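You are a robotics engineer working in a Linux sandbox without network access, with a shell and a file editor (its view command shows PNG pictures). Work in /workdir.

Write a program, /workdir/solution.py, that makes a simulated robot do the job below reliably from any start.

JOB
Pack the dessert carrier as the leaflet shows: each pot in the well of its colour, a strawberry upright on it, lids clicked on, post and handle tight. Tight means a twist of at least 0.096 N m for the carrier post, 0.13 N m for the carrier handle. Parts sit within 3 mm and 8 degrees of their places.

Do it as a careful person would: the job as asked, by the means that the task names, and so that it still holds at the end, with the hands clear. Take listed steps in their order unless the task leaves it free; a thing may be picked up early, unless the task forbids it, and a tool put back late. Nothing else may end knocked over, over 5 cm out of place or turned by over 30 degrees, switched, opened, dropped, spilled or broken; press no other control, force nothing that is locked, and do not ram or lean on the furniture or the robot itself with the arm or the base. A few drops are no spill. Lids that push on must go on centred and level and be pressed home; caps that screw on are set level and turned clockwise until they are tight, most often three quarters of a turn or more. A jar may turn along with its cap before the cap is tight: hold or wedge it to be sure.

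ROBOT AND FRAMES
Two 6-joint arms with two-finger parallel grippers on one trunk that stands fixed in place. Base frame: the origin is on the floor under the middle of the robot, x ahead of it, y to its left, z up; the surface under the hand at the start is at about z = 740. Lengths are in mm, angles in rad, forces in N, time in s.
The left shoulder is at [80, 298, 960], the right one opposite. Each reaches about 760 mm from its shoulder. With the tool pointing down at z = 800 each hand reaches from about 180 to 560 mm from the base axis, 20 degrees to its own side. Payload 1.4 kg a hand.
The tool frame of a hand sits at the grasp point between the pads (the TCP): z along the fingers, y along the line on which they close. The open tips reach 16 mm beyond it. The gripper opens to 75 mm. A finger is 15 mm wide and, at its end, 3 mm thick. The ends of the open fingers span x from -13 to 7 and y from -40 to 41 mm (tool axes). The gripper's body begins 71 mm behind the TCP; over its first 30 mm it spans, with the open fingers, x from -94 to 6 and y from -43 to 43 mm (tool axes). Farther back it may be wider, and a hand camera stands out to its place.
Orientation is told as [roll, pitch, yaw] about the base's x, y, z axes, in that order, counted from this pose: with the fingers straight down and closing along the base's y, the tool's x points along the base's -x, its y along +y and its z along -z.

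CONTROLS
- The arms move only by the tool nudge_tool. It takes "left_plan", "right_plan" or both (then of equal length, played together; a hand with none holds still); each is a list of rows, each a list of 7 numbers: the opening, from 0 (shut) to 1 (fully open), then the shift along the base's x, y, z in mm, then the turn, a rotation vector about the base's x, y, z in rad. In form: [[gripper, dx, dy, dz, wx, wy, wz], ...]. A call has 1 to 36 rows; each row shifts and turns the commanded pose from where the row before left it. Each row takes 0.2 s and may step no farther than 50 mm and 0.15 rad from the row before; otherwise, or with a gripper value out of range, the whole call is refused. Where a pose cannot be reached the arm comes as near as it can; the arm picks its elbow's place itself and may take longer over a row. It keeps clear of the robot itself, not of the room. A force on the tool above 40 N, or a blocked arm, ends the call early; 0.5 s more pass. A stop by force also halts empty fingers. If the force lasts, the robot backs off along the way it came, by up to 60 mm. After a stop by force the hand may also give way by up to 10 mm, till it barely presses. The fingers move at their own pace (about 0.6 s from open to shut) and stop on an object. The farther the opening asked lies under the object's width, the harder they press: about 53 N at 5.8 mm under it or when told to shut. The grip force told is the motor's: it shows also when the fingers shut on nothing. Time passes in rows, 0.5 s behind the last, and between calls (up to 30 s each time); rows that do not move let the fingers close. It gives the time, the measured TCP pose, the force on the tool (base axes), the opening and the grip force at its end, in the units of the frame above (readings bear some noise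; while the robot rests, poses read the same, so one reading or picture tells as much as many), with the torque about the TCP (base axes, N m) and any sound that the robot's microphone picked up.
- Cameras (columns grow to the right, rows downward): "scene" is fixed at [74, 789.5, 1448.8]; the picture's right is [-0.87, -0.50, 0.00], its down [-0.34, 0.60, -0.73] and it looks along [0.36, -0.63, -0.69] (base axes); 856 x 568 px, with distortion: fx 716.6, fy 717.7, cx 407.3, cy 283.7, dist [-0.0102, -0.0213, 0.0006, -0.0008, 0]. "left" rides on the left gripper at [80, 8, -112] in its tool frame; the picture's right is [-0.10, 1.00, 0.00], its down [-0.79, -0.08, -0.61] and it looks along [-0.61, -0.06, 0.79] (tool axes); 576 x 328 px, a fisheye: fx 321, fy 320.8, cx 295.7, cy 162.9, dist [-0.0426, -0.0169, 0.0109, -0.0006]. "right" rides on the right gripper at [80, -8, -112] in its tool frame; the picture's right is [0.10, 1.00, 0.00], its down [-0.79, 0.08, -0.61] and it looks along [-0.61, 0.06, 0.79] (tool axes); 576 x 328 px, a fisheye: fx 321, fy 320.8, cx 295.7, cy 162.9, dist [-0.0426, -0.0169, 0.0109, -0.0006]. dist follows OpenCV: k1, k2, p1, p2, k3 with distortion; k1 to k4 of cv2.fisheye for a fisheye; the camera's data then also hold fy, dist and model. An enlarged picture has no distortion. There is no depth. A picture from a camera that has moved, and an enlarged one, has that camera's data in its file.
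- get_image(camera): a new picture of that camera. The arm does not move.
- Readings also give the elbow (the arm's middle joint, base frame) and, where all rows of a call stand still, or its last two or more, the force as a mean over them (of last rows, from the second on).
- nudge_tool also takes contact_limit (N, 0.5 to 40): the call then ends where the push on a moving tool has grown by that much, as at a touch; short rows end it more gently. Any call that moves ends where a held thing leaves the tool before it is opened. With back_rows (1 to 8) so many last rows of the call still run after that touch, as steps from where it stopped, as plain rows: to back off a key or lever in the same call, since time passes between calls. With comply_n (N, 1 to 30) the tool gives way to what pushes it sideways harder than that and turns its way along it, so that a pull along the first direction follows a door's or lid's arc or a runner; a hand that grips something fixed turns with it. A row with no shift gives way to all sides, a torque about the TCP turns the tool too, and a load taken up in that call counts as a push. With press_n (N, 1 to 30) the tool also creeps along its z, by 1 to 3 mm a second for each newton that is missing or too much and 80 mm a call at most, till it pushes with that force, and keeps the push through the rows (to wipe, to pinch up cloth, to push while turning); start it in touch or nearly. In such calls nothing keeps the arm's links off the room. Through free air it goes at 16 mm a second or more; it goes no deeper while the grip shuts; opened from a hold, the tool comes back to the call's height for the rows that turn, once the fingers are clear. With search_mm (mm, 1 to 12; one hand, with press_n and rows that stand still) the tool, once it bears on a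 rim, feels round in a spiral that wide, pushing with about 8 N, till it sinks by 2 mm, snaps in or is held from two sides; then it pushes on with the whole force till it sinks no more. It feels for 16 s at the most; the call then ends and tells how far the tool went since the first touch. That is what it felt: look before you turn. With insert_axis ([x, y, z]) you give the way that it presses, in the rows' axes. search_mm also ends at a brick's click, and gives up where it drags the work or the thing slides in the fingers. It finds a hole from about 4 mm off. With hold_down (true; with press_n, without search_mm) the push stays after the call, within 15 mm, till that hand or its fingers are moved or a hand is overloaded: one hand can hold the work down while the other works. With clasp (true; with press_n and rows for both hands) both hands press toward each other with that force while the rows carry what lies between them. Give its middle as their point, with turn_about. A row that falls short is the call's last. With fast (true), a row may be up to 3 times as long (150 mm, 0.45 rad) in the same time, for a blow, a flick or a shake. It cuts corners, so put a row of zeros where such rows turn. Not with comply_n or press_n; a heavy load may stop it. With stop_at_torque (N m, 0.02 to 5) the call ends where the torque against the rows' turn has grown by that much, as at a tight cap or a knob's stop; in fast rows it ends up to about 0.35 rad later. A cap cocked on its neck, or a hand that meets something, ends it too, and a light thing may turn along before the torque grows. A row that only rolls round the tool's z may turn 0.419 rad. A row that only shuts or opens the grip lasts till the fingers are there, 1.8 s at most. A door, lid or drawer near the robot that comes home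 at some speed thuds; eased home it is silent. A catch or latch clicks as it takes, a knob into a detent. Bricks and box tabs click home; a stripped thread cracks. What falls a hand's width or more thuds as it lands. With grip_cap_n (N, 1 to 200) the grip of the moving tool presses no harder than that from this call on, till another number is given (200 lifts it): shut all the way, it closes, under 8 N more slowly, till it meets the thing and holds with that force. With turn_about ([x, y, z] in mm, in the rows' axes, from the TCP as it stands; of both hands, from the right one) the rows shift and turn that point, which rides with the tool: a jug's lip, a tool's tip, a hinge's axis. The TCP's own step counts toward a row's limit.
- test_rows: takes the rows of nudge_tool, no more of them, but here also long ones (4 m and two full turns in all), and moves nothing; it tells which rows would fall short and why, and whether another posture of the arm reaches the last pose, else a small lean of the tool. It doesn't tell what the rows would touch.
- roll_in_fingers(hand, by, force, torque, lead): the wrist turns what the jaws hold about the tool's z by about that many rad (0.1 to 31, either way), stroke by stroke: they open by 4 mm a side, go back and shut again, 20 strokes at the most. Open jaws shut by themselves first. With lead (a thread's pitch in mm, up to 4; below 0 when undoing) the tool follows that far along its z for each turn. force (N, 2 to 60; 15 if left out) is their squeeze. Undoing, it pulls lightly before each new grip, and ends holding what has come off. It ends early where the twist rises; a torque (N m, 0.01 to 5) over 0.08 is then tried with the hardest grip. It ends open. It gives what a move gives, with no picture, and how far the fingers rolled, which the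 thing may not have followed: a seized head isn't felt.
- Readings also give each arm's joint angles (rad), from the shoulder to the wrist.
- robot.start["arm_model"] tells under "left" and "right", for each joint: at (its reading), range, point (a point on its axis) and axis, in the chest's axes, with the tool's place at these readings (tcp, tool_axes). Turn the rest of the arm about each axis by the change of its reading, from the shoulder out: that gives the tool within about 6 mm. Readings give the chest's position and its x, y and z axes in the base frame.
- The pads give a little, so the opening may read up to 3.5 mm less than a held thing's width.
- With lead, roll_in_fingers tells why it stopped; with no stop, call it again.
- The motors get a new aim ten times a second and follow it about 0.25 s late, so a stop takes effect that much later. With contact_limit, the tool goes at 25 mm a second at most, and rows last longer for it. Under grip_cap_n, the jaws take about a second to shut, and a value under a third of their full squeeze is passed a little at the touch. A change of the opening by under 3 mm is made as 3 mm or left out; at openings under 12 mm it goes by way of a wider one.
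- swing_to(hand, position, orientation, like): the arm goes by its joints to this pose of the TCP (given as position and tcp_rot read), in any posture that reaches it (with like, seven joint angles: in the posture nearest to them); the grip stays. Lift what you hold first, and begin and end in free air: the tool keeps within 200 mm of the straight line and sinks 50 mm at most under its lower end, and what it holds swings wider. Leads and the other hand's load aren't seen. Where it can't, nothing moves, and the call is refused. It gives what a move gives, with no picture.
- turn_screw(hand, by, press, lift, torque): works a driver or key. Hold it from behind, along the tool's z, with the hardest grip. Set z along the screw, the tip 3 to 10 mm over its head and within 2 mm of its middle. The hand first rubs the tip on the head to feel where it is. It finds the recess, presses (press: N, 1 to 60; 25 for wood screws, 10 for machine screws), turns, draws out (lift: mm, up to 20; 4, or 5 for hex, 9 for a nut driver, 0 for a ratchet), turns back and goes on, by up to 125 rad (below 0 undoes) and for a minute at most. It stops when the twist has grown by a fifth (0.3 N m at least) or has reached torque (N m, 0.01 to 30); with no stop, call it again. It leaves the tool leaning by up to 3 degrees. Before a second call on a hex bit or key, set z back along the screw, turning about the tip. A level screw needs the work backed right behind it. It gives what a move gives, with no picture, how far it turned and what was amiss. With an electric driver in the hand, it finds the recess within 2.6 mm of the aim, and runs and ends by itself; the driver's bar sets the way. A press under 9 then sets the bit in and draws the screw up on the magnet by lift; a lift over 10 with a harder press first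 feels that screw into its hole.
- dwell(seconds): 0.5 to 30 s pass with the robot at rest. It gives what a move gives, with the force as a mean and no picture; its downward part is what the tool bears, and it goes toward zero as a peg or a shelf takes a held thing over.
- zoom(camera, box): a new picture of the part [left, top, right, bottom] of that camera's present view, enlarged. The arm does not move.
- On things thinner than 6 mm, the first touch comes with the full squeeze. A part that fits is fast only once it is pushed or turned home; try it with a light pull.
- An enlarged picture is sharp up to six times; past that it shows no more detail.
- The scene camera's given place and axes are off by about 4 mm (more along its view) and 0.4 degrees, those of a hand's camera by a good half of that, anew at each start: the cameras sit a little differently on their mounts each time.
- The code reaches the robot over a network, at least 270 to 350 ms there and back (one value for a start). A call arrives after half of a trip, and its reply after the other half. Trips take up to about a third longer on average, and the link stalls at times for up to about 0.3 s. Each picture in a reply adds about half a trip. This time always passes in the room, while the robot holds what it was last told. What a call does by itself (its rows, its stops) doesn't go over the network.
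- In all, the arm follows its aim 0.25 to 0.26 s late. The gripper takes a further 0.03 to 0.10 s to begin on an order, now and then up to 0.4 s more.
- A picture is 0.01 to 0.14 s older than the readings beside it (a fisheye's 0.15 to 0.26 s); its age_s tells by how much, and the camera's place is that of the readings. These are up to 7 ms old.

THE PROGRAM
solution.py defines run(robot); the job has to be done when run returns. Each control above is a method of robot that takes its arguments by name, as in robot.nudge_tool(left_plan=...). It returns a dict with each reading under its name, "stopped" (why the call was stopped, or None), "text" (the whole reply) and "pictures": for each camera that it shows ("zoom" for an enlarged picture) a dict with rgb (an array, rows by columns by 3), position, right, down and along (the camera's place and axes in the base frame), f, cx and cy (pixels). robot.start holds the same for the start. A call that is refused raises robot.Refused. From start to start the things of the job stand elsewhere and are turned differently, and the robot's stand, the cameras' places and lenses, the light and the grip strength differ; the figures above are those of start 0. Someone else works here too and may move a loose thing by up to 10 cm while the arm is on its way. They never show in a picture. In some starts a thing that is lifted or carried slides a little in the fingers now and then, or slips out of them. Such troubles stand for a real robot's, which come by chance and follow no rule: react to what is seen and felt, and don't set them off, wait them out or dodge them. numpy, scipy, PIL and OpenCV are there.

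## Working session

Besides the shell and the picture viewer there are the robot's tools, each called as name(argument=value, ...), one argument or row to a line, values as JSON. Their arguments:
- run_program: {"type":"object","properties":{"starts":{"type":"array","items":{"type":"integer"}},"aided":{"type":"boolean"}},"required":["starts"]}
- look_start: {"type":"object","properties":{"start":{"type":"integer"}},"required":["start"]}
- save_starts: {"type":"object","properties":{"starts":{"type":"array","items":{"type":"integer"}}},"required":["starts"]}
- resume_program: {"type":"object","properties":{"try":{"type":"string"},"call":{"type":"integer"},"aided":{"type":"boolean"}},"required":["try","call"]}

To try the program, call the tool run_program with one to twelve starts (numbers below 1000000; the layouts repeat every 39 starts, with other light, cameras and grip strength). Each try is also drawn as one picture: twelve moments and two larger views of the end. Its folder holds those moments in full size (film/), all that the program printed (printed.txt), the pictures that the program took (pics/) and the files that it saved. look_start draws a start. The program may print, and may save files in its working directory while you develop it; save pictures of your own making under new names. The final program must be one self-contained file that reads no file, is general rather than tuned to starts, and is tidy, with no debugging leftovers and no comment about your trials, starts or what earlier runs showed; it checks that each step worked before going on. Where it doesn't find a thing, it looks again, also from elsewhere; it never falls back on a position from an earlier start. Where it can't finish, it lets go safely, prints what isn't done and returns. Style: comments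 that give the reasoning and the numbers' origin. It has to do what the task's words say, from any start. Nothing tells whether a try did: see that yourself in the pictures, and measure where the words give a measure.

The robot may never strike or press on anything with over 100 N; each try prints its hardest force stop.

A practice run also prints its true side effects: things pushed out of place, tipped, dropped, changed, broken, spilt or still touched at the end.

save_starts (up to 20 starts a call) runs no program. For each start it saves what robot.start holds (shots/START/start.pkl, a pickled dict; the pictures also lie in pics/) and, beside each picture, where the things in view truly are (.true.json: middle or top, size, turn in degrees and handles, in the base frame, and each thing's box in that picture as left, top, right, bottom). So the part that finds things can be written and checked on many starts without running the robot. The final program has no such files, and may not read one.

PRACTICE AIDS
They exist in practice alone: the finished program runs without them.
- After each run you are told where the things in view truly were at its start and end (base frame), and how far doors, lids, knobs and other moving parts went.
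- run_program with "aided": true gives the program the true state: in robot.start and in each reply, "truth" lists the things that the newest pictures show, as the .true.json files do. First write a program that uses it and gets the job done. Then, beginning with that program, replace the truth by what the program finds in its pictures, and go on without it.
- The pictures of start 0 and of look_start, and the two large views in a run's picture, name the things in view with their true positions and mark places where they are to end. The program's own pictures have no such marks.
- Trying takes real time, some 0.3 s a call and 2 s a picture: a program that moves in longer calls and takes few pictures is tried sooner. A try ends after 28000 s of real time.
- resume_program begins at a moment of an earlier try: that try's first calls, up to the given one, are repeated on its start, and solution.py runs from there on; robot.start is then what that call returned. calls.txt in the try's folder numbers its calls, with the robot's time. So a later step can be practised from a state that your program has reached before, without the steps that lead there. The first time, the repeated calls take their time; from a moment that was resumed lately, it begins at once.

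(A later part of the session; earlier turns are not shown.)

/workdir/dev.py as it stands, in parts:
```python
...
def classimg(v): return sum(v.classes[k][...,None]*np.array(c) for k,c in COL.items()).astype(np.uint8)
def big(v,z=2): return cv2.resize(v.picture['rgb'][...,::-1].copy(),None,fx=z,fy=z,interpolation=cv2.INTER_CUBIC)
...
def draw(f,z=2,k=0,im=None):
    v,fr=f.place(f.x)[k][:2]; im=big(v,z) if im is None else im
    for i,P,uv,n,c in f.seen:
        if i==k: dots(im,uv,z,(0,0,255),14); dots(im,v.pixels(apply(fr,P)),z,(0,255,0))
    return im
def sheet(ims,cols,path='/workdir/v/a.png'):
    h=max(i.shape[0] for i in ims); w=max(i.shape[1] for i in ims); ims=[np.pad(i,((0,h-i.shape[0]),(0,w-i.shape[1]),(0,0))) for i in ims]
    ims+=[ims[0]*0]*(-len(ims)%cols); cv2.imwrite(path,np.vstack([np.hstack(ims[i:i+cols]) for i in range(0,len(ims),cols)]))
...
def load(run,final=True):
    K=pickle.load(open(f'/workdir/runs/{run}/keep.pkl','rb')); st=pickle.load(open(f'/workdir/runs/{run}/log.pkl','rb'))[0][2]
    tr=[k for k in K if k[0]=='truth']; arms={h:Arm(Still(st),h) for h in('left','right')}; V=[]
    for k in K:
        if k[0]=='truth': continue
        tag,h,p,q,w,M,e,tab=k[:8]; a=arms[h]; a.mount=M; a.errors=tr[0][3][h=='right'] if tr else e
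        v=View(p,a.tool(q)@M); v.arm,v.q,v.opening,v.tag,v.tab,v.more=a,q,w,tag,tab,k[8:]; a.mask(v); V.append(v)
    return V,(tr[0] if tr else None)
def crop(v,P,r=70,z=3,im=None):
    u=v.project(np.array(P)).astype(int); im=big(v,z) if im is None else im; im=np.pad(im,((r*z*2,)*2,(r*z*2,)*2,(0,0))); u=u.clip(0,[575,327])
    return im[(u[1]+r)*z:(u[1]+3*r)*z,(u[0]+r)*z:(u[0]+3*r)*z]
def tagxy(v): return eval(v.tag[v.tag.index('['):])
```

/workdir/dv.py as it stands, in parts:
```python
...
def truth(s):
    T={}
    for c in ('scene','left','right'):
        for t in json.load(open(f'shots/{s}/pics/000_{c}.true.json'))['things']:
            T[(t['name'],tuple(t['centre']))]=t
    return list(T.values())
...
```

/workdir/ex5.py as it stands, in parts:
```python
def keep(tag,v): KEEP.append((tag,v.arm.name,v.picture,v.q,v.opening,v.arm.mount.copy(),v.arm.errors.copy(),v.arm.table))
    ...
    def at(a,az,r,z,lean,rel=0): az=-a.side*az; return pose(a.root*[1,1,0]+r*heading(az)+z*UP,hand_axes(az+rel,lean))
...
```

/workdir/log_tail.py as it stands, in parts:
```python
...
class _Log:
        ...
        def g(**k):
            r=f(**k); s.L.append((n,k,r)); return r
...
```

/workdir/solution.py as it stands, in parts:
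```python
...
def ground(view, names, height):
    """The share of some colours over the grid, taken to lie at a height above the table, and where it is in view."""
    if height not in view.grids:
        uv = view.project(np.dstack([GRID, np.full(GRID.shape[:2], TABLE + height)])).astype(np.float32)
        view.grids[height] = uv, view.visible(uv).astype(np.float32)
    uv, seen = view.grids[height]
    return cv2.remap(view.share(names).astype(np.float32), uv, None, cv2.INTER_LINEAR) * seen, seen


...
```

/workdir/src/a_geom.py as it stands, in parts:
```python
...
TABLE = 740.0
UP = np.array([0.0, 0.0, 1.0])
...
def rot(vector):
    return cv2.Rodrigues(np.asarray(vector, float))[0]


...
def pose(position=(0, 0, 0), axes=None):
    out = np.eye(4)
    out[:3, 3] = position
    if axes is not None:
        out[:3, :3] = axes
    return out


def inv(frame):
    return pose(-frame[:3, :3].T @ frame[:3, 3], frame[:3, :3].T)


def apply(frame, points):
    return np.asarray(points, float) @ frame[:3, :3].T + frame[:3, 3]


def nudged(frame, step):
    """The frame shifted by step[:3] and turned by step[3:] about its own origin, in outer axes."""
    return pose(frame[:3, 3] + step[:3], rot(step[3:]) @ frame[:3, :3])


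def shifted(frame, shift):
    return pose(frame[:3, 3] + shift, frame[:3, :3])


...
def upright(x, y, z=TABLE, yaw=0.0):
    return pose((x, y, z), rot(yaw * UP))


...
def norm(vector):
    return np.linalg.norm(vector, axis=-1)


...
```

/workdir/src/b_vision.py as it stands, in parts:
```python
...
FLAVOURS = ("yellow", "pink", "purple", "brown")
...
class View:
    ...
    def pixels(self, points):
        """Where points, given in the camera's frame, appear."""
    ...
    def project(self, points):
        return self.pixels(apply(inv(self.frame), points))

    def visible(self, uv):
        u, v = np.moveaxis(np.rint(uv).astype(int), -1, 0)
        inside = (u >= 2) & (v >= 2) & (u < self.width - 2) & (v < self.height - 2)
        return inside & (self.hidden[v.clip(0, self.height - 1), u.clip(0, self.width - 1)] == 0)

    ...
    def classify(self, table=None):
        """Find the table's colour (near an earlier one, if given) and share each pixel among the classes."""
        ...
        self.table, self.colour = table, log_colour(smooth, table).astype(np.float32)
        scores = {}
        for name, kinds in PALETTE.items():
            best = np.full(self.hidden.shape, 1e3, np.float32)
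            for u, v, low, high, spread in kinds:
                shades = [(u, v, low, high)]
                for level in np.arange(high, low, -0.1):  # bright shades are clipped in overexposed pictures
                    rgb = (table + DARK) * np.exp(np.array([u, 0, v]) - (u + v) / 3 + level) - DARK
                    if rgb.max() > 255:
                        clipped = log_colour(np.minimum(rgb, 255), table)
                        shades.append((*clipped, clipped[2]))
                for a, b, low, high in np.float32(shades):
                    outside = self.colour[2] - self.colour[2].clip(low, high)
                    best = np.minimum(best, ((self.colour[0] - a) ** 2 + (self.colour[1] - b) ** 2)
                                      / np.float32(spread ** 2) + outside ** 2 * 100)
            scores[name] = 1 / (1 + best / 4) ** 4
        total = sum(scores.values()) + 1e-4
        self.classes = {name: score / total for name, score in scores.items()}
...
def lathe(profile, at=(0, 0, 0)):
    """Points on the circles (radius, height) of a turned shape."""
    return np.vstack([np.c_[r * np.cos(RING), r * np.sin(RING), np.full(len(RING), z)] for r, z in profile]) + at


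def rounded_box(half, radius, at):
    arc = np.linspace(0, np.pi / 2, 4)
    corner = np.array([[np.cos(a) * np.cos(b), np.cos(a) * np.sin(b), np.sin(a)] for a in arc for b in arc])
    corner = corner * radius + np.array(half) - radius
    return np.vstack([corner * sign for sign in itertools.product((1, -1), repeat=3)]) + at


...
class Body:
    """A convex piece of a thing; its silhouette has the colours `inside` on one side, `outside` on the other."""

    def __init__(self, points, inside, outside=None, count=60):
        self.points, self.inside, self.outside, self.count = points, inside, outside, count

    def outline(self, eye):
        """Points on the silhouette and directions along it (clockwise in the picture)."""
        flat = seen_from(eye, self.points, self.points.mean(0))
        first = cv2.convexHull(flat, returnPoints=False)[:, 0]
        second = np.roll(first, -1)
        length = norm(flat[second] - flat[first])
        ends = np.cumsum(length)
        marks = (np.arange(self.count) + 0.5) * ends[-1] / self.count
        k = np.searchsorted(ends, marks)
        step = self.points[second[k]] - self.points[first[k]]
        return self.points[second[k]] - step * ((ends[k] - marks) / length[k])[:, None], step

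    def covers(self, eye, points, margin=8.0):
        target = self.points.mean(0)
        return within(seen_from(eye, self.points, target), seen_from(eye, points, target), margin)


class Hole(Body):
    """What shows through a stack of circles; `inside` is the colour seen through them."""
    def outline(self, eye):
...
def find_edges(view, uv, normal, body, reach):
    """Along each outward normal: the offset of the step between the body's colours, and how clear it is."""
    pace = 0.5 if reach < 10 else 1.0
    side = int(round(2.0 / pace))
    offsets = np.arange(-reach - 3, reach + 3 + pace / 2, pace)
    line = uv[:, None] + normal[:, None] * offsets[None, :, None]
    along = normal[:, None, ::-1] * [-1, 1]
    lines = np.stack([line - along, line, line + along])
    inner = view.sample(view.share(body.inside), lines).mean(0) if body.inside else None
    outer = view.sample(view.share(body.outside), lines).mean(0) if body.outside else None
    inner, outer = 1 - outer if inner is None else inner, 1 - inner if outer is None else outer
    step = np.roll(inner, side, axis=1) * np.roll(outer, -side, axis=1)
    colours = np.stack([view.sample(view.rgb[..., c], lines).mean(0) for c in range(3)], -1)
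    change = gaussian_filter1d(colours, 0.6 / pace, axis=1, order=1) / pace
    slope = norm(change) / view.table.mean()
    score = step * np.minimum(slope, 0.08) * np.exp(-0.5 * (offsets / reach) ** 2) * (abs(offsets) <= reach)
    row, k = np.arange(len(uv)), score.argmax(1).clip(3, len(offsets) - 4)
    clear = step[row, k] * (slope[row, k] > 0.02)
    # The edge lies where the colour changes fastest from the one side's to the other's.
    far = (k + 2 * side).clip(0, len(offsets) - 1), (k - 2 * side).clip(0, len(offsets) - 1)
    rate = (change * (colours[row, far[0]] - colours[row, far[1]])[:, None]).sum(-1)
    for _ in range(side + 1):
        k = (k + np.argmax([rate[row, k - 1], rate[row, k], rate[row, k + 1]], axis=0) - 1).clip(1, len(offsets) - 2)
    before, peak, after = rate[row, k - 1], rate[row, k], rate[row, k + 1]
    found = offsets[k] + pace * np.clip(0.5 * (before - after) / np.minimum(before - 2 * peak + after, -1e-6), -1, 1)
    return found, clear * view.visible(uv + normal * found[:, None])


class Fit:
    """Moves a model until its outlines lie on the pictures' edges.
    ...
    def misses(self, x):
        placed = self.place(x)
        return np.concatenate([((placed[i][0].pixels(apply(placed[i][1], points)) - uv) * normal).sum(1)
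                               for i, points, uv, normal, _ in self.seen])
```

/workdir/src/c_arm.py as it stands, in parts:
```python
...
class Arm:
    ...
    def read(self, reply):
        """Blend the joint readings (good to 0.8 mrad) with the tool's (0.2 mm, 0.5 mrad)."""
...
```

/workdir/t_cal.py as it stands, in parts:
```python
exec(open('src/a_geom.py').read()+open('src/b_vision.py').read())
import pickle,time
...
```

View /workdir/v/a.png

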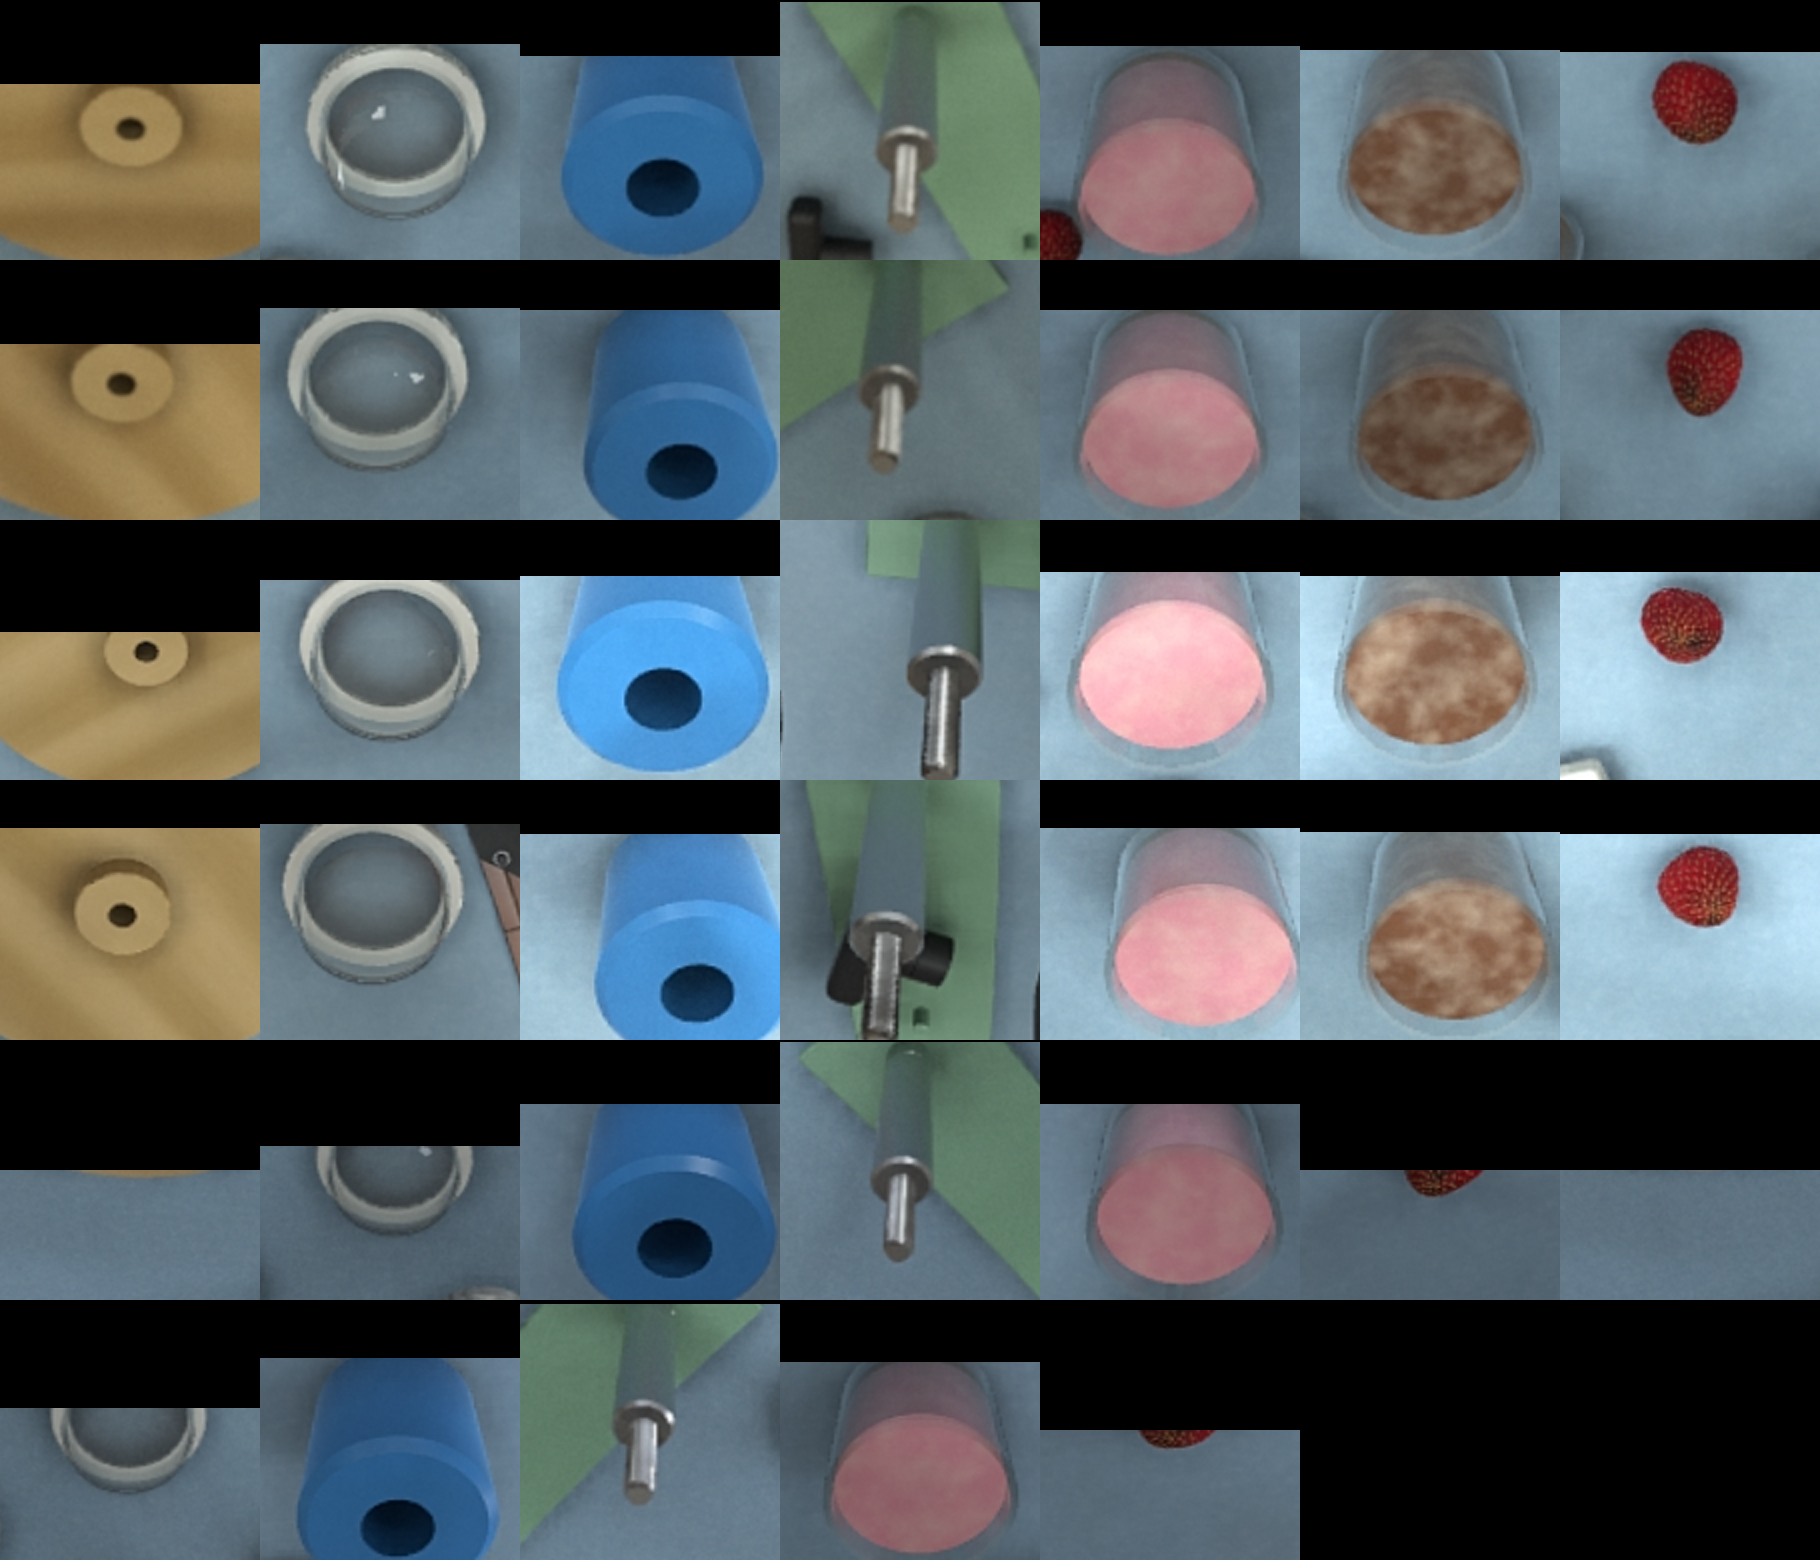

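```bash
cd /workdir && cat > t_shape.py <<'EOF'
exec(open('dev.py').read())
def tune(make,S,items,fixed=(),iters=4,sp=np.array([6,6,1.2,.004,.004,1e-6]),show=True):
    S=np.array(S,float); free=[i for i in range(len(S)) if i not in fixed]
    for it in range(iters):
        B,scr=make(S); F=[]
        for v,T in items:
            f=Fit(lambda x,v=v,T=T:[(v,inv(v.frame)@nudged(T,x),B,scr)],np.zeros(6),sp,(14,8,4,2.5)); f.v,f.T=v,T
            if f.support>.4 and f.count>20: F.append(f)
        A=[];r=[]
        for f in F:
            UV=np.vstack([s[2] for s in f.seen]); N=np.vstack([s[3] for s in f.seen]); P0=np.vstack([s[1] for s in f.seen]); eye=inv(inv(f.v.frame)@nudged(f.T,f.x))[:3,3]
            own=np.array([min(range(len(B)),key=lambda b:norm(np.vstack([B[b].outline(eye)[0],[1e3]*3])-p).min()) for p in P0])
            def dist(S2,x):
                fr=inv(f.v.frame)@nudged(f.T,x); out=np.zeros(len(UV))
                for k,b in enumerate(make(S2)[0]):
                    m=own==k
                    if m.any():
                        b.count=300; o=f.v.pixels(apply(fr,b.outline(inv(fr)[:3,3])[0])); out[m]=((o[norm(o[None]-UV[m,None]).argmin(1)]-UV[m])*N[m]).sum(1)
                return out
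            d=dist(S,f.x); w=1/(1+(d/1.)**2)
            Js=np.stack([(dist(S+np.eye(len(S))[i]*.2,f.x)-d)/.2 for i in free],1); Jx=np.stack([(dist(S,f.x+e*.03)-d)/.03 for e in np.diag(sp)],1)
            J=np.vstack([np.c_[Js,Jx]*w[:,None],np.c_[np.zeros((6,len(free))),np.eye(6)]]); rr=np.r_[d*w,f.x/sp]; n=len(free)
            Q=np.eye(len(rr))-J[:,n:]@np.linalg.pinv(J[:,n:]); A.append(Q@J[:,:n]); r.append(Q@rr)
        A=np.vstack(A+[np.eye(len(free))]); S[free]-=np.linalg.lstsq(A,np.r_[np.concatenate(r),np.zeros(len(free))],rcond=None)[0]
    print(S,len(F),'/',len(items),'sup',np.percentile([f.support for f in F],[0,25,50]),'res',round(np.median([np.median(abs(f.misses(f.x))) for f in F]),2),'dz',np.mean([f.x[2] for f in F]).round(2),np.std([f.x[2] for f in F]).round(2))
    return [crop(f.v,nudged(f.T,f.x)[:3,3]+UP*np.mean([b.points[:,2].mean() for b in B]),75,2,draw(f,2)) for f in F[::max(1,len(F)//6)][:6]]
if __name__=='__main__':
  I={}
  for s in(0,3,5,8,12,17,26):
    V,tr=load(f'009_start{s}')
    for v in V:
        if '[' in v.tag:
            n=v.tag.split('[')[0]; I.setdefault('choc' if 'choc' in n else n.split()[-1],[]).append((v.classify(v.tab),upright(*tagxy(v),TABLE+8*('post' in n))))
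  ims=[]
  def both(*B): return list(B),[]
  ims+=tune(lambda S:both(Body(lathe([(S[0],S[1]),(S[2],S[3])]),('pink','brown','floor'),None,70)),[24,52,23,8],I['pot'])
  ims+=tune(lambda S:both(Body(lathe([(S[0],S[1])]),('brown','floor','wood','pink'),None,70)),[24,52],I['choc'])
  ims+=tune(lambda S:both(Body(lathe([(27-S[2],0),(27,S[2]),(S[0],S[1]-S[2]),(S[0]-S[2],S[1])]),('blue',),None,70),Hole(lathe([(S[3],S[1])]),None,('blue',),24)),[27,68,3,10],I['pack'])
  ims+=tune(lambda S:both(Body(lathe([(S[0],0),(S[0],S[1]),(S[0]-1,S[1]+1)]),('white',),None,60),Hole(lathe([(S[2],0),(S[3],S[4])]),None,('white',),36)),[30.5,9,27,23,10],I['lid'])
  ims+=tune(lambda S:both(Body(lathe([(S[0],0),(S[1],S[2]),(S[3],S[4]),(S[5],S[6]),(S[7],S[8]),(2,S[9])]),('red',),None,40)),[6,12,4,13.5,10,12,18,8,25,30],I['strawberry'])
  sheet(ims,6)
EOF
time python3 t_shape.py
```

```text
[24.39 55.21 19.62  6.22] 14 / 14 sup [0.49 0.55 0.63] res 0.25 dz 0.05 0.17
[25.09 50.77] 10 / 10 sup [0.76 0.86 0.91] res 0.2 dz 0.01 0.31
[27.29 69.06  3.17  9.76] 10 / 14 sup [0.83 0.85 0.89] res 0.2 dz 0.03 0.56
[31.35  8.01 28.69 23.99  7.72] 14 / 14 sup [0.78 0.84 0.88] res 0.22 dz 0.16 0.21
[ 6.   12.11  5.02 13.68 10.64 12.27 17.64  7.72 24.46 30.  ] 11 / 14 sup [0.57 0.65 0.7 ] res 0.75 dz -0.0 0.08
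real	0m25.916s
user	0m23.688s
sys	0m2.242s
```

View /workdir/v/a.png

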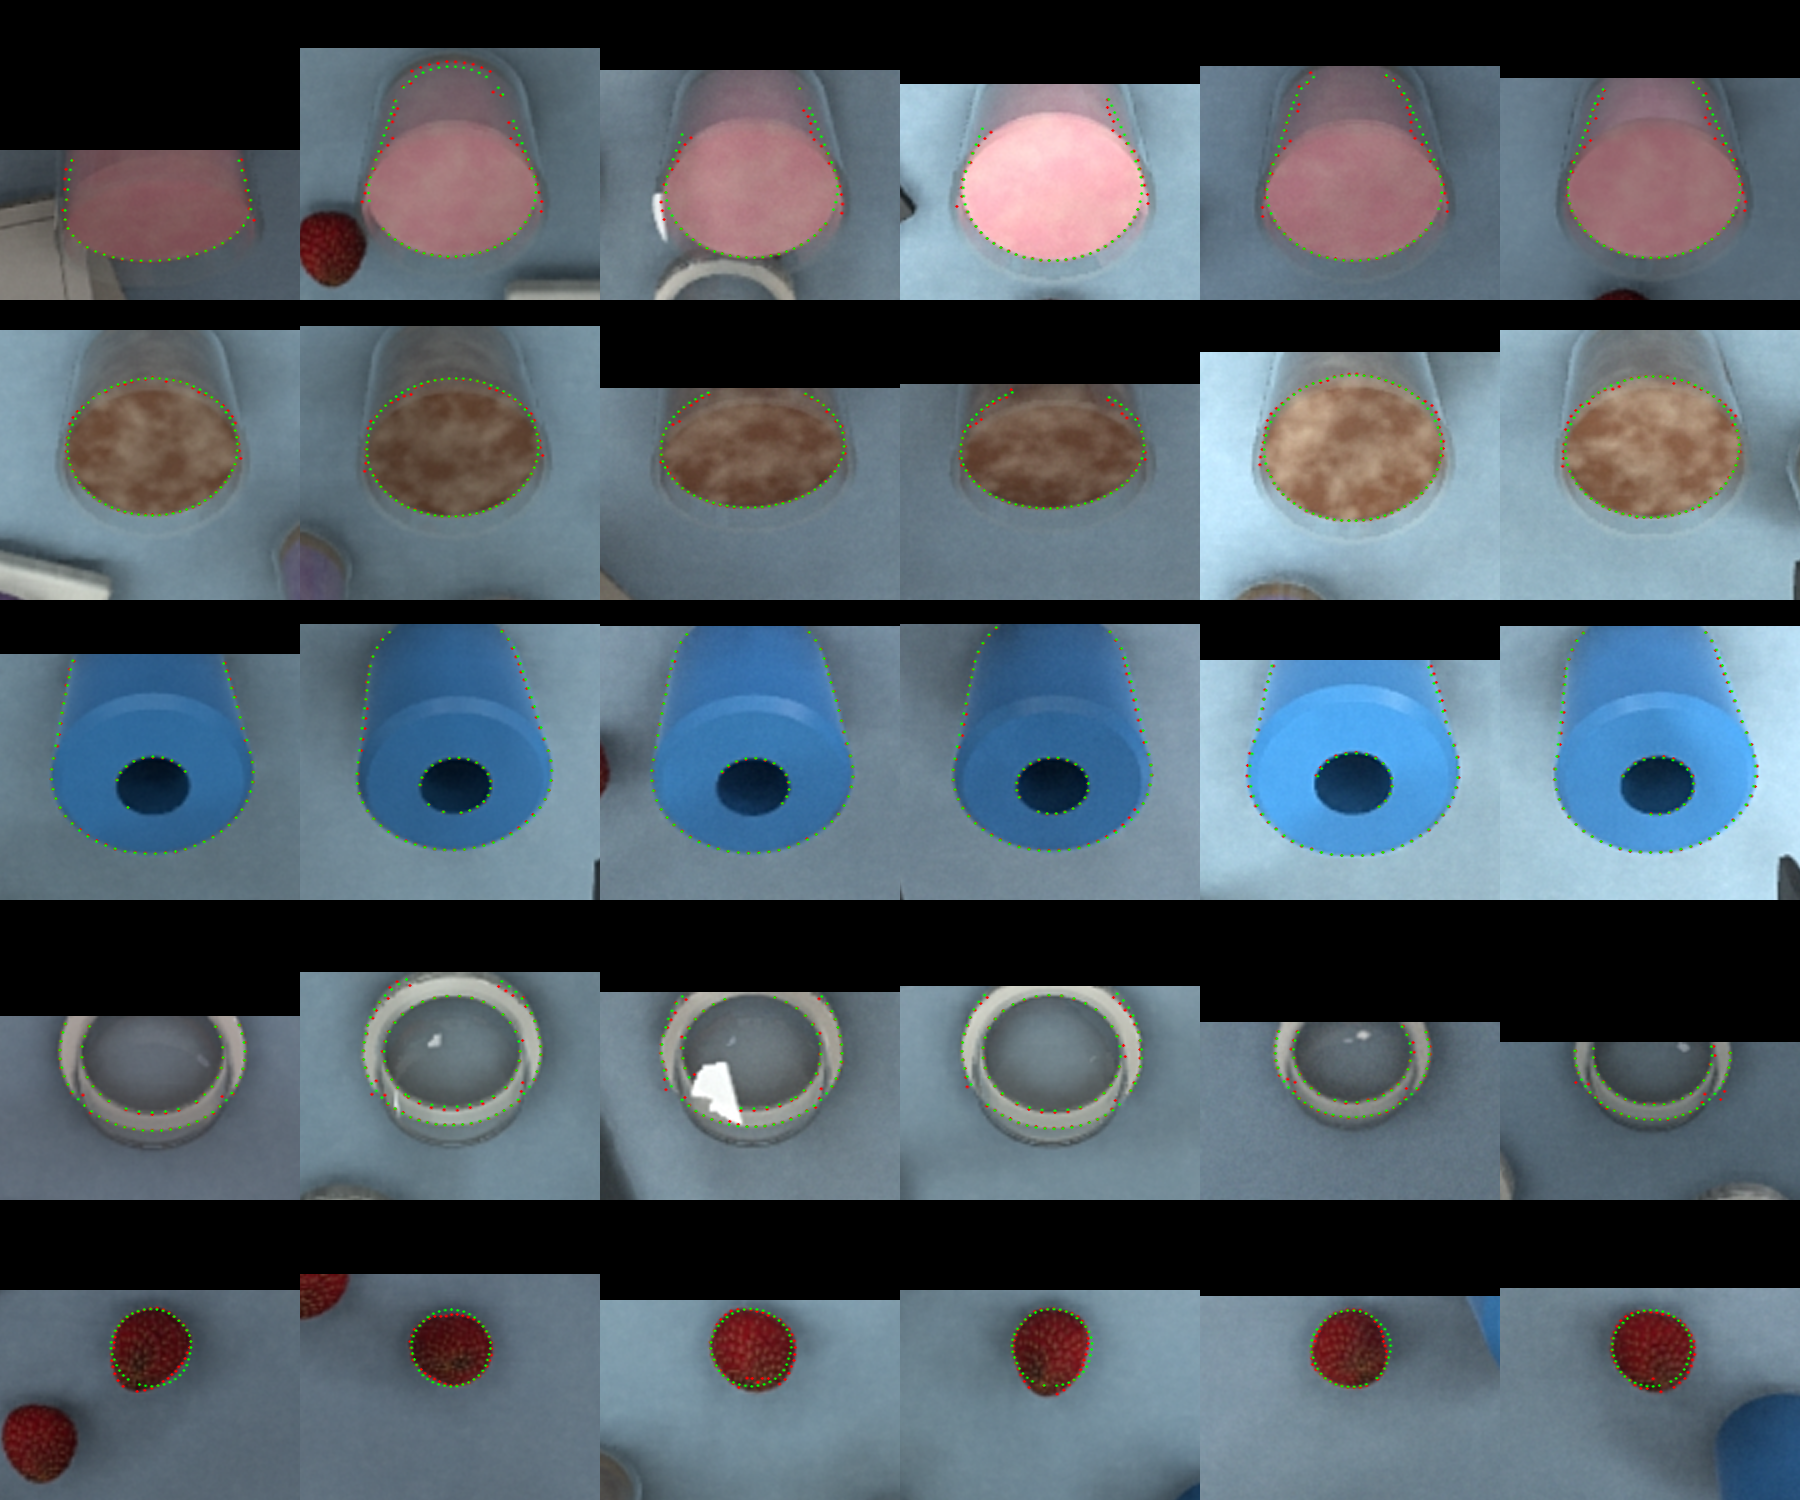

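```bash
cd /workdir && python3 - <<'EOF'
import dv,json,glob,numpy as np
for s in range(39):
    T=dv.truth(s); n={}
    for t in T:
        n[t['name']]=n.get(t['name'],0)+1
        if t.get('tilt',0)>2 or (t['name']=='small strawberry' and t['centre'][2] not in(755,761)): print(s,t['name'],t['centre'],t['size'],t['tilt'],t['yaw'])
    if n.get('small strawberry')!=4: print(s,'berries',n.get('small strawberry'))
EOF
python3 - <<'EOF'
import pickle
for s in (8,26,3):
    K=pickle.load(open(f'/workdir/runs/009_start{s}/keep.pkl','rb')); T=[k for k in K if k[0]=='truth'][0][1]
    for t in T:
        if not any(w in t['name'] for w in('pot','berry','lid','pack','base')): print({k:v for k,v in t.items() if k!='box'})
EOF
```

```text
5 small strawberry [299.0, 314.0, 750.0] [27.0, 28.0, 30.0] 121 -93.0
{'name': 'keeper disc', 'centre': [560.0, -286.0, 749.0], 'size': [164.0, 164.0, 18.0], 'yaw': -91.0, 'tilt': 0, 'foot_top_z': [740.0, 758.0]}
{'name': 'carrier post', 'centre': [358.0, -481.0, 808.0], 'size': [18.0, 18.0, 121.0], 'yaw': -71.0, 'tilt': 0, 'foot_top_z': [748.0, 869.0]}
{'name': 'keeper disc', 'centre': [567.0, -106.0, 749.0], 'size': [164.0, 164.0, 18.0], 'yaw': 88.0, 'tilt': 0, 'foot_top_z': [740.0, 758.0]}
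{'name': 'carrier post', 'centre': [318.0, -260.0, 808.0], 'size': [18.0, 18.0, 121.0], 'yaw': -90.0, 'tilt': 0, 'foot_top_z': [748.0, 869.0]}
{'name': 'carrier handle', 'centre': [552.0, -301.0, 751.0], 'size': [72.0, 22.0, 44.0], 'yaw': -40.0, 'tilt': 93, 'foot_top_z': [739.0, 763.0]}
{'name': 'keeper disc', 'centre': [566.0, -146.0, 749.0], 'size': [164.0, 164.0, 18.0], 'yaw': -91.0, 'tilt': 0, 'foot_top_z': [740.0, 758.0]}
{'name': 'carrier post', 'centre': [294.0, -270.0, 808.0], 'size': [18.0, 18.0, 121.0], 'yaw': -90.0, 'tilt': 0, 'foot_top_z': [748.0, 869.0]}
```

```bash
cd /workdir && cat > t1.py <<'EOF'
exec(open('dev.py').read())
ims=[]
for s,ks in((8,(1,4)),(3,(1,7)),(26,(2,7)),(5,(3,9))):
    V,tr=load(f'009_start{s}')
    for k in ks: v=V[k].classify(V[k].tab); c=classimg(v); c[v.hidden>0]//=4; ims+=[big(v,.8),cv2.resize(c,None,fx=.8,fy=.8)]
ims2=[]
for s in(3,8,5,12,26):
    V,tr=load(f'009_start{s}')
    for n in('choc','post'):
      for v in [v for v in V if n in v.tag][:1]: v.classify(v.tab); P=[*tagxy(v),TABLE+(40 if n=='choc' else 100)]; ims2.append(crop(v,P,46,2,cv2.resize(classimg(v),None,fx=2,fy=2)))
sheet(ims,4); a=cv2.imread('v/a.png'); b=np.hstack(ims2); cv2.imwrite('v/a.png',np.vstack([a,np.pad(b,((0,0),(0,a.shape[1]-b.shape[1]),(0,0)))]))
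EOF
python3 t1.py
```

```text
(no output)
```

View /workdir/v/a.png

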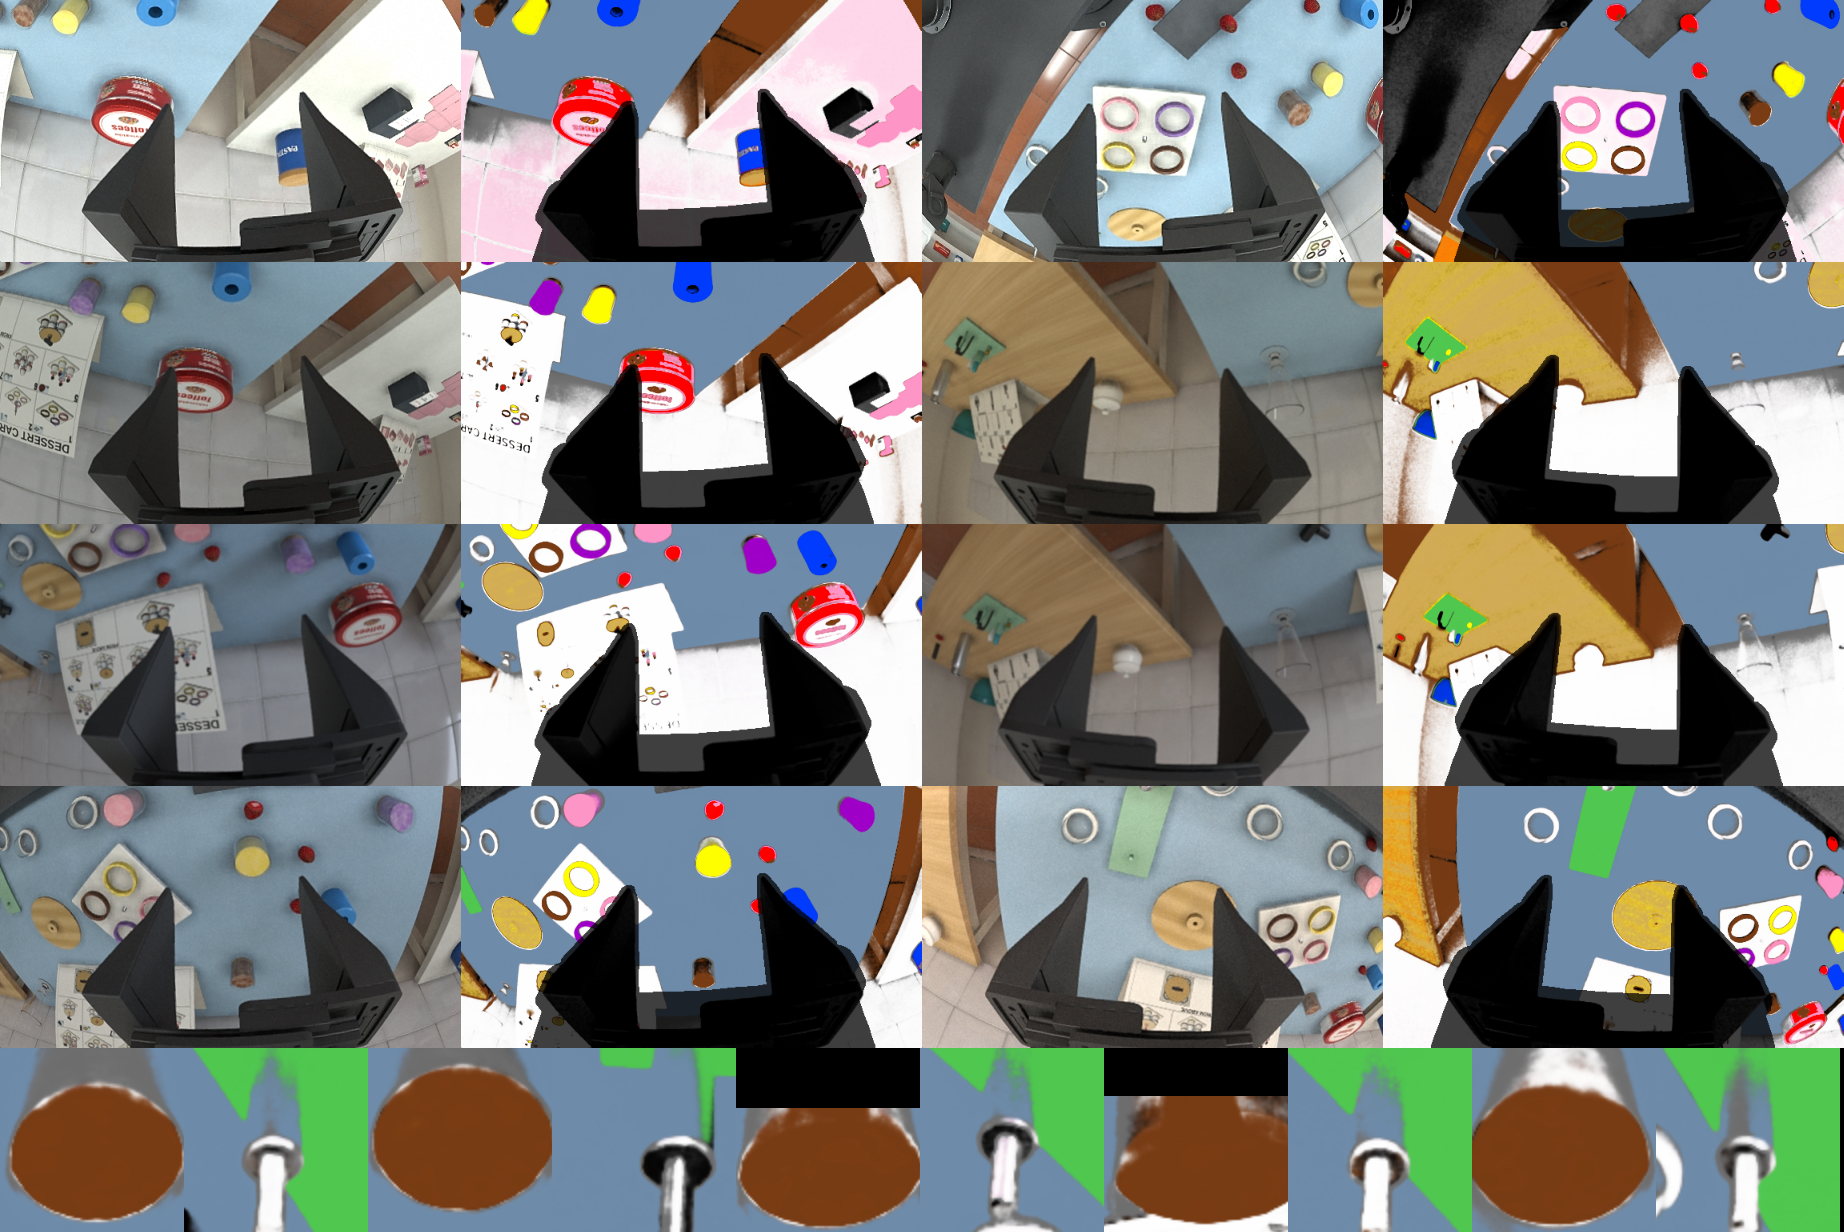

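```bash
cd /workdir && python3 - <<'EOF'
p='src/b_vision.py'; s=open(p).read()
s=s.replace("""                    if rgb.max() > 255:
""","""                    if rgb.max() > 255 and (rgb.min() < 215 or name in ("table", "white")):
""")
s=s.replace('''    """A convex piece of a thing; its silhouette has the colours `inside` on one side, `outside` on the other."""

    def __init__(self, points, inside, outside=None, count=60):
        self.points, self.inside, self.outside, self.count = points, inside, outside, count
''','''    """A convex piece of a thing; its silhouette has the colours `inside` on one side, `outside` on the other.

    Where it is `faint`, a mere step in shade counts as an edge too, if less.
    """

    def __init__(self, points, inside=None, outside=None, count=60, faint=False):
        self.points, self.inside, self.outside, self.count, self.faint = points, inside, outside, count, faint
''')
s=s.replace("""    step = np.roll(inner, side, axis=1) * np.roll(outer, -side, axis=1)
""","""    if body.faint:
        inner, outer = (inner, np.maximum(outer, 0.4)) if body.inside else (np.maximum(inner, 0.4), outer)
    step = np.roll(inner, side, axis=1) * np.roll(outer, -side, axis=1)
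""")
open(p,'w').write(s)
EOF
cat > src/d_things.py <<'EOF'
# -------------------------------------------------------------------- things

GRID_STEP = 4.0
GRID = np.stack(np.meshgrid(np.arange(100, 860, GRID_STEP), np.arange(-800, 800, GRID_STEP), indexing="ij"), -1)


def ground(view, names, height):
    """The share of some colours over the grid, taken to lie at a height above the table, and where it is in view."""
    if height not in view.grids:
        uv = view.project(np.dstack([GRID, np.full(GRID.shape[:2], TABLE + height)])).astype(np.float32)
        near = norm(GRID - view.frame[:2, 3]) < 1.9 * (view.frame[2, 3] - TABLE - height)  # not at a grazing angle
        view.grids[height] = uv, (view.visible(uv) & near).astype(np.float32)
    uv, seen = view.grids[height]
    return cv2.remap(view.share(names).astype(np.float32), uv, None, cv2.INTER_LINEAR) * seen, seen


def average(image, kernel):
    return cv2.filter2D(image, -1, (kernel / kernel.sum()).astype(np.float32), borderType=cv2.BORDER_CONSTANT)


def around(reach):
    steps = np.arange(-int(reach / GRID_STEP), int(reach / GRID_STEP) + 1) * GRID_STEP
    return np.stack(np.meshgrid(steps, steps, indexing="ij"), -1)


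def ring(inner, outer):
    return lambda at: (norm(at) >= inner) & (norm(at) <= outer)


def patch(half_x, half_y, x=0, y=0):
    return lambda at: (abs(at - (x, y)) <= (half_x, half_y)).all(-1)


def border(half_x, half_y, width):
    return lambda at: patch(half_x + width, half_y + width)(at) & ~patch(half_x, half_y)(at)


class Kind:
    """A kind of thing. Its frame is in the middle of its underside, z up as it stands when packed.

    bodies give its outline and solids what it hides. marks are (height, region, colours, weight):
    the weighted shares of colours in regions of level planes add up to about 1 where it stands.
    """

    def __init__(self, name, number, radius, height, bodies, marks, solids=None, period=None, rests=np.eye(4)):
        self.name, self.number, self.radius, self.height = name, number, radius, height
        self.bodies, self.marks, self.period, self.rests = bodies, marks, period, rests
        self.solids = solids or [Body(lathe([(radius, 0), (radius, height)]))]

    def spot(self, view, least=0.5):
        """The places in a view that match the marks, best first."""
        maps = [ground(view, names, height) for height, _, names, _ in self.marks]
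        if (maps[0][0] > 0.5).sum() < 8:
            return []
        best, yaws = np.zeros(GRID.shape[:2], np.float32), np.zeros(GRID.shape[:2])
        for yaw in np.arange(0, self.period, 5 / self.radius) if self.period else [0.0]:
            local, score = around(1.45 * self.radius + 14) @ rot(yaw * UP)[:2, :2], 0
            for (share, seen), (_, region, _, weight) in zip(maps, self.marks):
                kernel = region(local)
                score = score + weight * average(share, kernel) / np.maximum(average(seen, kernel), 0.6)
            best, yaws = np.maximum(best, score), np.where(score > best, yaw, yaws)
        found = []
        while best.max() > least and len(found) < self.number + 1:
            cell = np.unravel_index(best.argmax(), best.shape)
            found.append((float(best[cell]), upright(*GRID[cell], yaw=yaws[cell]) @ self.rests))
            best[norm(GRID - GRID[cell]) < 1.5 * self.radius] = 0
        return found


# Sizes in mm, measured in close pictures.
PLATE_HALF, PLATE_TOP, RING_TOP, STUD_TOP = 95.0, 16.0, 28.4, 28.0
WELLS = np.array([(47.4, 47.4, PLATE_TOP), (-47.4, 47.4, PLATE_TOP), (-47.4, -47.4, PLATE_TOP), (47.4, -47.4, PLATE_TOP)])
FLUFF_TOP, POST_SHOULDER, BOARD_TOP, MAT_TOP, PEG_OFFSET = 51.5, 93.0, 8.0, 6.0, 75.0
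STEM, BAR_MIDDLE = 26.0, 35.0

RING_COLOURS = FLAVOURS + ("floor",)
WOOD, METAL, GLOOM = ("wood", "yellow"), ("white", "grey", "black", "brown"), ("black", "grey")
RINGS = [Body(lathe([(33, 0), (33, 11.8), (32.4, 12.4)], well), RING_COLOURS, ("white",), 48) for well in WELLS]
HOLES = [Hole(lathe([(27.9, 0), (27.9, 9.8), (30.5, 12.4)], well), ("white",), RING_COLOURS, 36) for well in WELLS]
PLATE = Body(rounded_box((PLATE_HALF, PLATE_HALF, 8), 2.4, (0, 0, 8)), ("white",), ("table",), 80)


def on_rings(at):
    return abs(norm(abs(at) - WELLS[0, :2]) - 30) < 5


BASE = Kind("base", 1, 95, RING_TOP, [PLATE] + RINGS + HOLES,
            [(20, on_rings, RING_COLOURS, 0.7), (20, lambda at: patch(92, 92)(at) & ~on_rings(at), ("white",), 0.6),
             (20, lambda at: patch(92, 92)(at) & ~on_rings(at), RING_COLOURS + ("table", "wood"), -0.6),
             (20, border(100, 100, 10), ("white",), -0.3)], [PLATE], np.pi / 2)
POTS = {colour: Kind(colour + " pot", 1, 27, 60, [Body(lathe([(24.9, FLUFF_TOP)]), (colour,), faint=True)],
                     [(50, ring(0, 23), (colour,), 0.85), (28, ring(0, 20), (colour,), 0.3),
                      (50, ring(29, 40), (colour,), -0.5), (0, ring(50, 55), (colour,), -0.7)])
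        for colour in FLAVOURS}
PACK = Kind("cool pack", 1, 27, 68,
            [Body(lathe([(24, 0), (27.1, 3), (27.1, 65.2), (24, 68.3)]), ("blue",), count=70),
             Hole(lathe([(9.7, 68.3)]), None, ("blue",), 24, faint=True)],
            [(66, ring(12, 25), ("blue",), 0.6), (4, ring(0, 24), ("blue",), 0.5), (66, ring(30, 40), ("blue",), -0.4)])
BERRY = Kind("strawberry", 4, 14, 30,
             [Body(lathe([(6, 0), (12, 4.5), (13.6, 10.5), (12.3, 17.6), (7.9, 24.5), (2, 30)]), ("red",), count=40)],
             [(14, ring(0, 11), ("red",), 1.0), (14, ring(22, 32), ("red", "pink", "white"), -1.0)])
LID = Kind("lid", 4, 30.5, 38,
           [Body(lathe([(31, 0), (31, 8), (30, 9)]), ("white",)), Hole(lathe([(28.4, 0), (23.8, 7.7)]), None, ("white",), 36)],
           [(7, ring(24, 30), ("white",), 1.2), (7, ring(0, 18), ("white",), -0.6), (7, ring(35, 42), ("white",), -0.6)],
           [Body(lathe([(30.5, 0), (30.5, 9), (24, 30), (12, 38)]))])
DISC = Kind("keeper disc", 1, 82, 18,
            [Body(lathe([(82, 0), (82, 4)]), WOOD, count=90), Body(lathe([(15, 18)]), WOOD, count=30, faint=True),
             Hole(lathe([(4.5, 18)]), None, WOOD, 12, faint=True)],
            [(4, ring(50, 80), WOOD, 1.0), (4, ring(86, 104), WOOD, -1.5)],
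            [Body(lathe([(82, 0), (82, 4), (15, 18)]))])
BOARD = Kind("board", 1, 100, BOARD_TOP, [Body(rounded_box((100, 35, 4), 1.2, (0, 0, 4)), ("green",), ("table",), 70)],
             [(6, patch(98, 33), ("green",), 1.2), (6, border(103, 38, 12), ("green",), -1.0)], period=np.pi)
BOARD.solids = BOARD.bodies
POST = Kind("post", 1, 9, 121,
            [Body(lathe([(4, 100), (4, 120), (3.2, 121)]), METAL, count=30, faint=True),
             Body(lathe([(9, 91.5), (7.6, POST_SHOULDER)]), METAL, count=24, faint=True)],
            [(118, ring(0, 4), METAL, 0.4), (106, ring(0, 4), METAL, 0.3), (93, ring(0, 8), METAL, 0.5),
             (108, ring(17, 22), METAL, -0.7)],
            [Body(lathe([(9, 0), (9, POST_SHOULDER)])), Body(lathe([(4, POST_SHOULDER), (4, 121)]))])
HANDLE_BODIES = [Body(rounded_box((36, 9, 9), 4, (0, 0, BAR_MIDDLE)), GLOOM), Body(lathe([(11, 0), (11, STEM)]), GLOOM, count=36)]
HANDLE = Kind("handle", 1, 36, 44, HANDLE_BODIES,
              [(11, patch(33, 7, 0, 10), GLOOM, 0.7), (11, patch(8, 10, 0, -12), GLOOM, 0.4),
               (11, border(44, 30, 10), GLOOM, -0.9), (11, lambda at: patch(9, 9, 28, -18)(at * np.sign(at[..., :1]) ** [1, 0]), GLOOM, -0.3)],
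              HANDLE_BODIES, 2 * np.pi, pose((0, -24, 11), rot([-np.radians(93), 0, 0])))
KINDS = [BASE, BOARD, POST, PACK, *POTS.values(), BERRY, LID, DISC, HANDLE]


def placed(bodies, frame):
    return [Body(apply(frame, body.points)) for body in bodies]


def locate(view, kind, frame, spread, reaches=(10, 5, 3, 2), screens=(), bodies=None):
    """Fit a thing's outline to a view, from a guess of its pose; screens are bodies, in the room, that may hide it."""
    bodies = bodies or kind.bodies
    screens = placed(screens, inv(frame)) + (bodies if kind in (HANDLE, POST) else [])
    to_camera = inv(view.frame)
    fit = Fit(lambda x: [(view, to_camera @ nudged(frame, x), bodies, screens)], np.zeros(6), spread, reaches)
    fit.frame = nudged(frame, fit.x)
    return fit


EOF
cat > t_det.py <<'EOF'
exec(open('dev.py').read())
NAME={'carrier base':BASE,'strawberry fluff pot':POTS['pink'],'lemon fluff pot':POTS['yellow'],'chocolate fluff pot':POTS['brown'],'blueberry fluff pot':POTS['purple'],'small strawberry':BERRY,'cool pack':PACK,'keeper disc':DISC,'dome lid':LID,'carrier post':POST}
R={k.name:[] for k in KINDS}; TT=np.zeros(len(KINDS)); I={}; n=0
for s in(0,3,5,8,12,17,26):
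    V,tr=load(f'009_start{s}'); tb=[t for t in tr[1] if t['name']=='carrier base'][0]; off=tr[2][:2,3]-tb['centre'][:2]
    for j,v in enumerate(V[:20]):
        v.classify(v.tab); n+=1
        for i,k in enumerate(KINDS):
            t=time.time(); C=k.spot(v,.4); TT[i]+=time.time()-t; P=[np.array(t['centre'][:2])+off for t in tr[1] if NAME.get(t['name']) is k]
            for sc,T in C:
                if k is POST: T=shifted(T,0*UP)
                f=locate(v,k,T,[6,6,2,.005,.005,.1 if k.period else 1e-6],(6,4,2.5)); d=min([norm(f.frame[:2,3]-p) for p in P]+[999])
                R[k.name].append((s,j,sc,f.support,f.count,d,*f.frame[:2,3]))
                if k in(BOARD,HANDLE) and sc>.7 and f.support>.3 and f.count>20: I.setdefault(k.name,[]).append((s,j,f.frame))
        v.classes={};v.grids={};v.colour=None
print(TT/n); pickle.dump((R,I),open('v/det.pkl','wb'))
for k,r in R.items():
    r=np.array(r); g=r[:,5]<22
    pc=lambda a:np.percentile(a,[5,25,50,95]) if len(a) else ''
    print(k,'true',g.sum(),pc(r[g,2]),pc(r[g,3]),'d',pc(r[g,5]),'| false',(~g).sum(),pc(r[~g,2]),pc(r[~g,3]),'both',((r[:,2]>.6)&(r[:,3]>.45)&g).sum(),((r[:,2]>.6)&(r[:,3]>.45)&~g).sum())
EOF
time python3 t_det.py
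```

```text
Still running in the background as job /tmp/bash_jobs.1000/72a430d9c396 (pid 2439).
```

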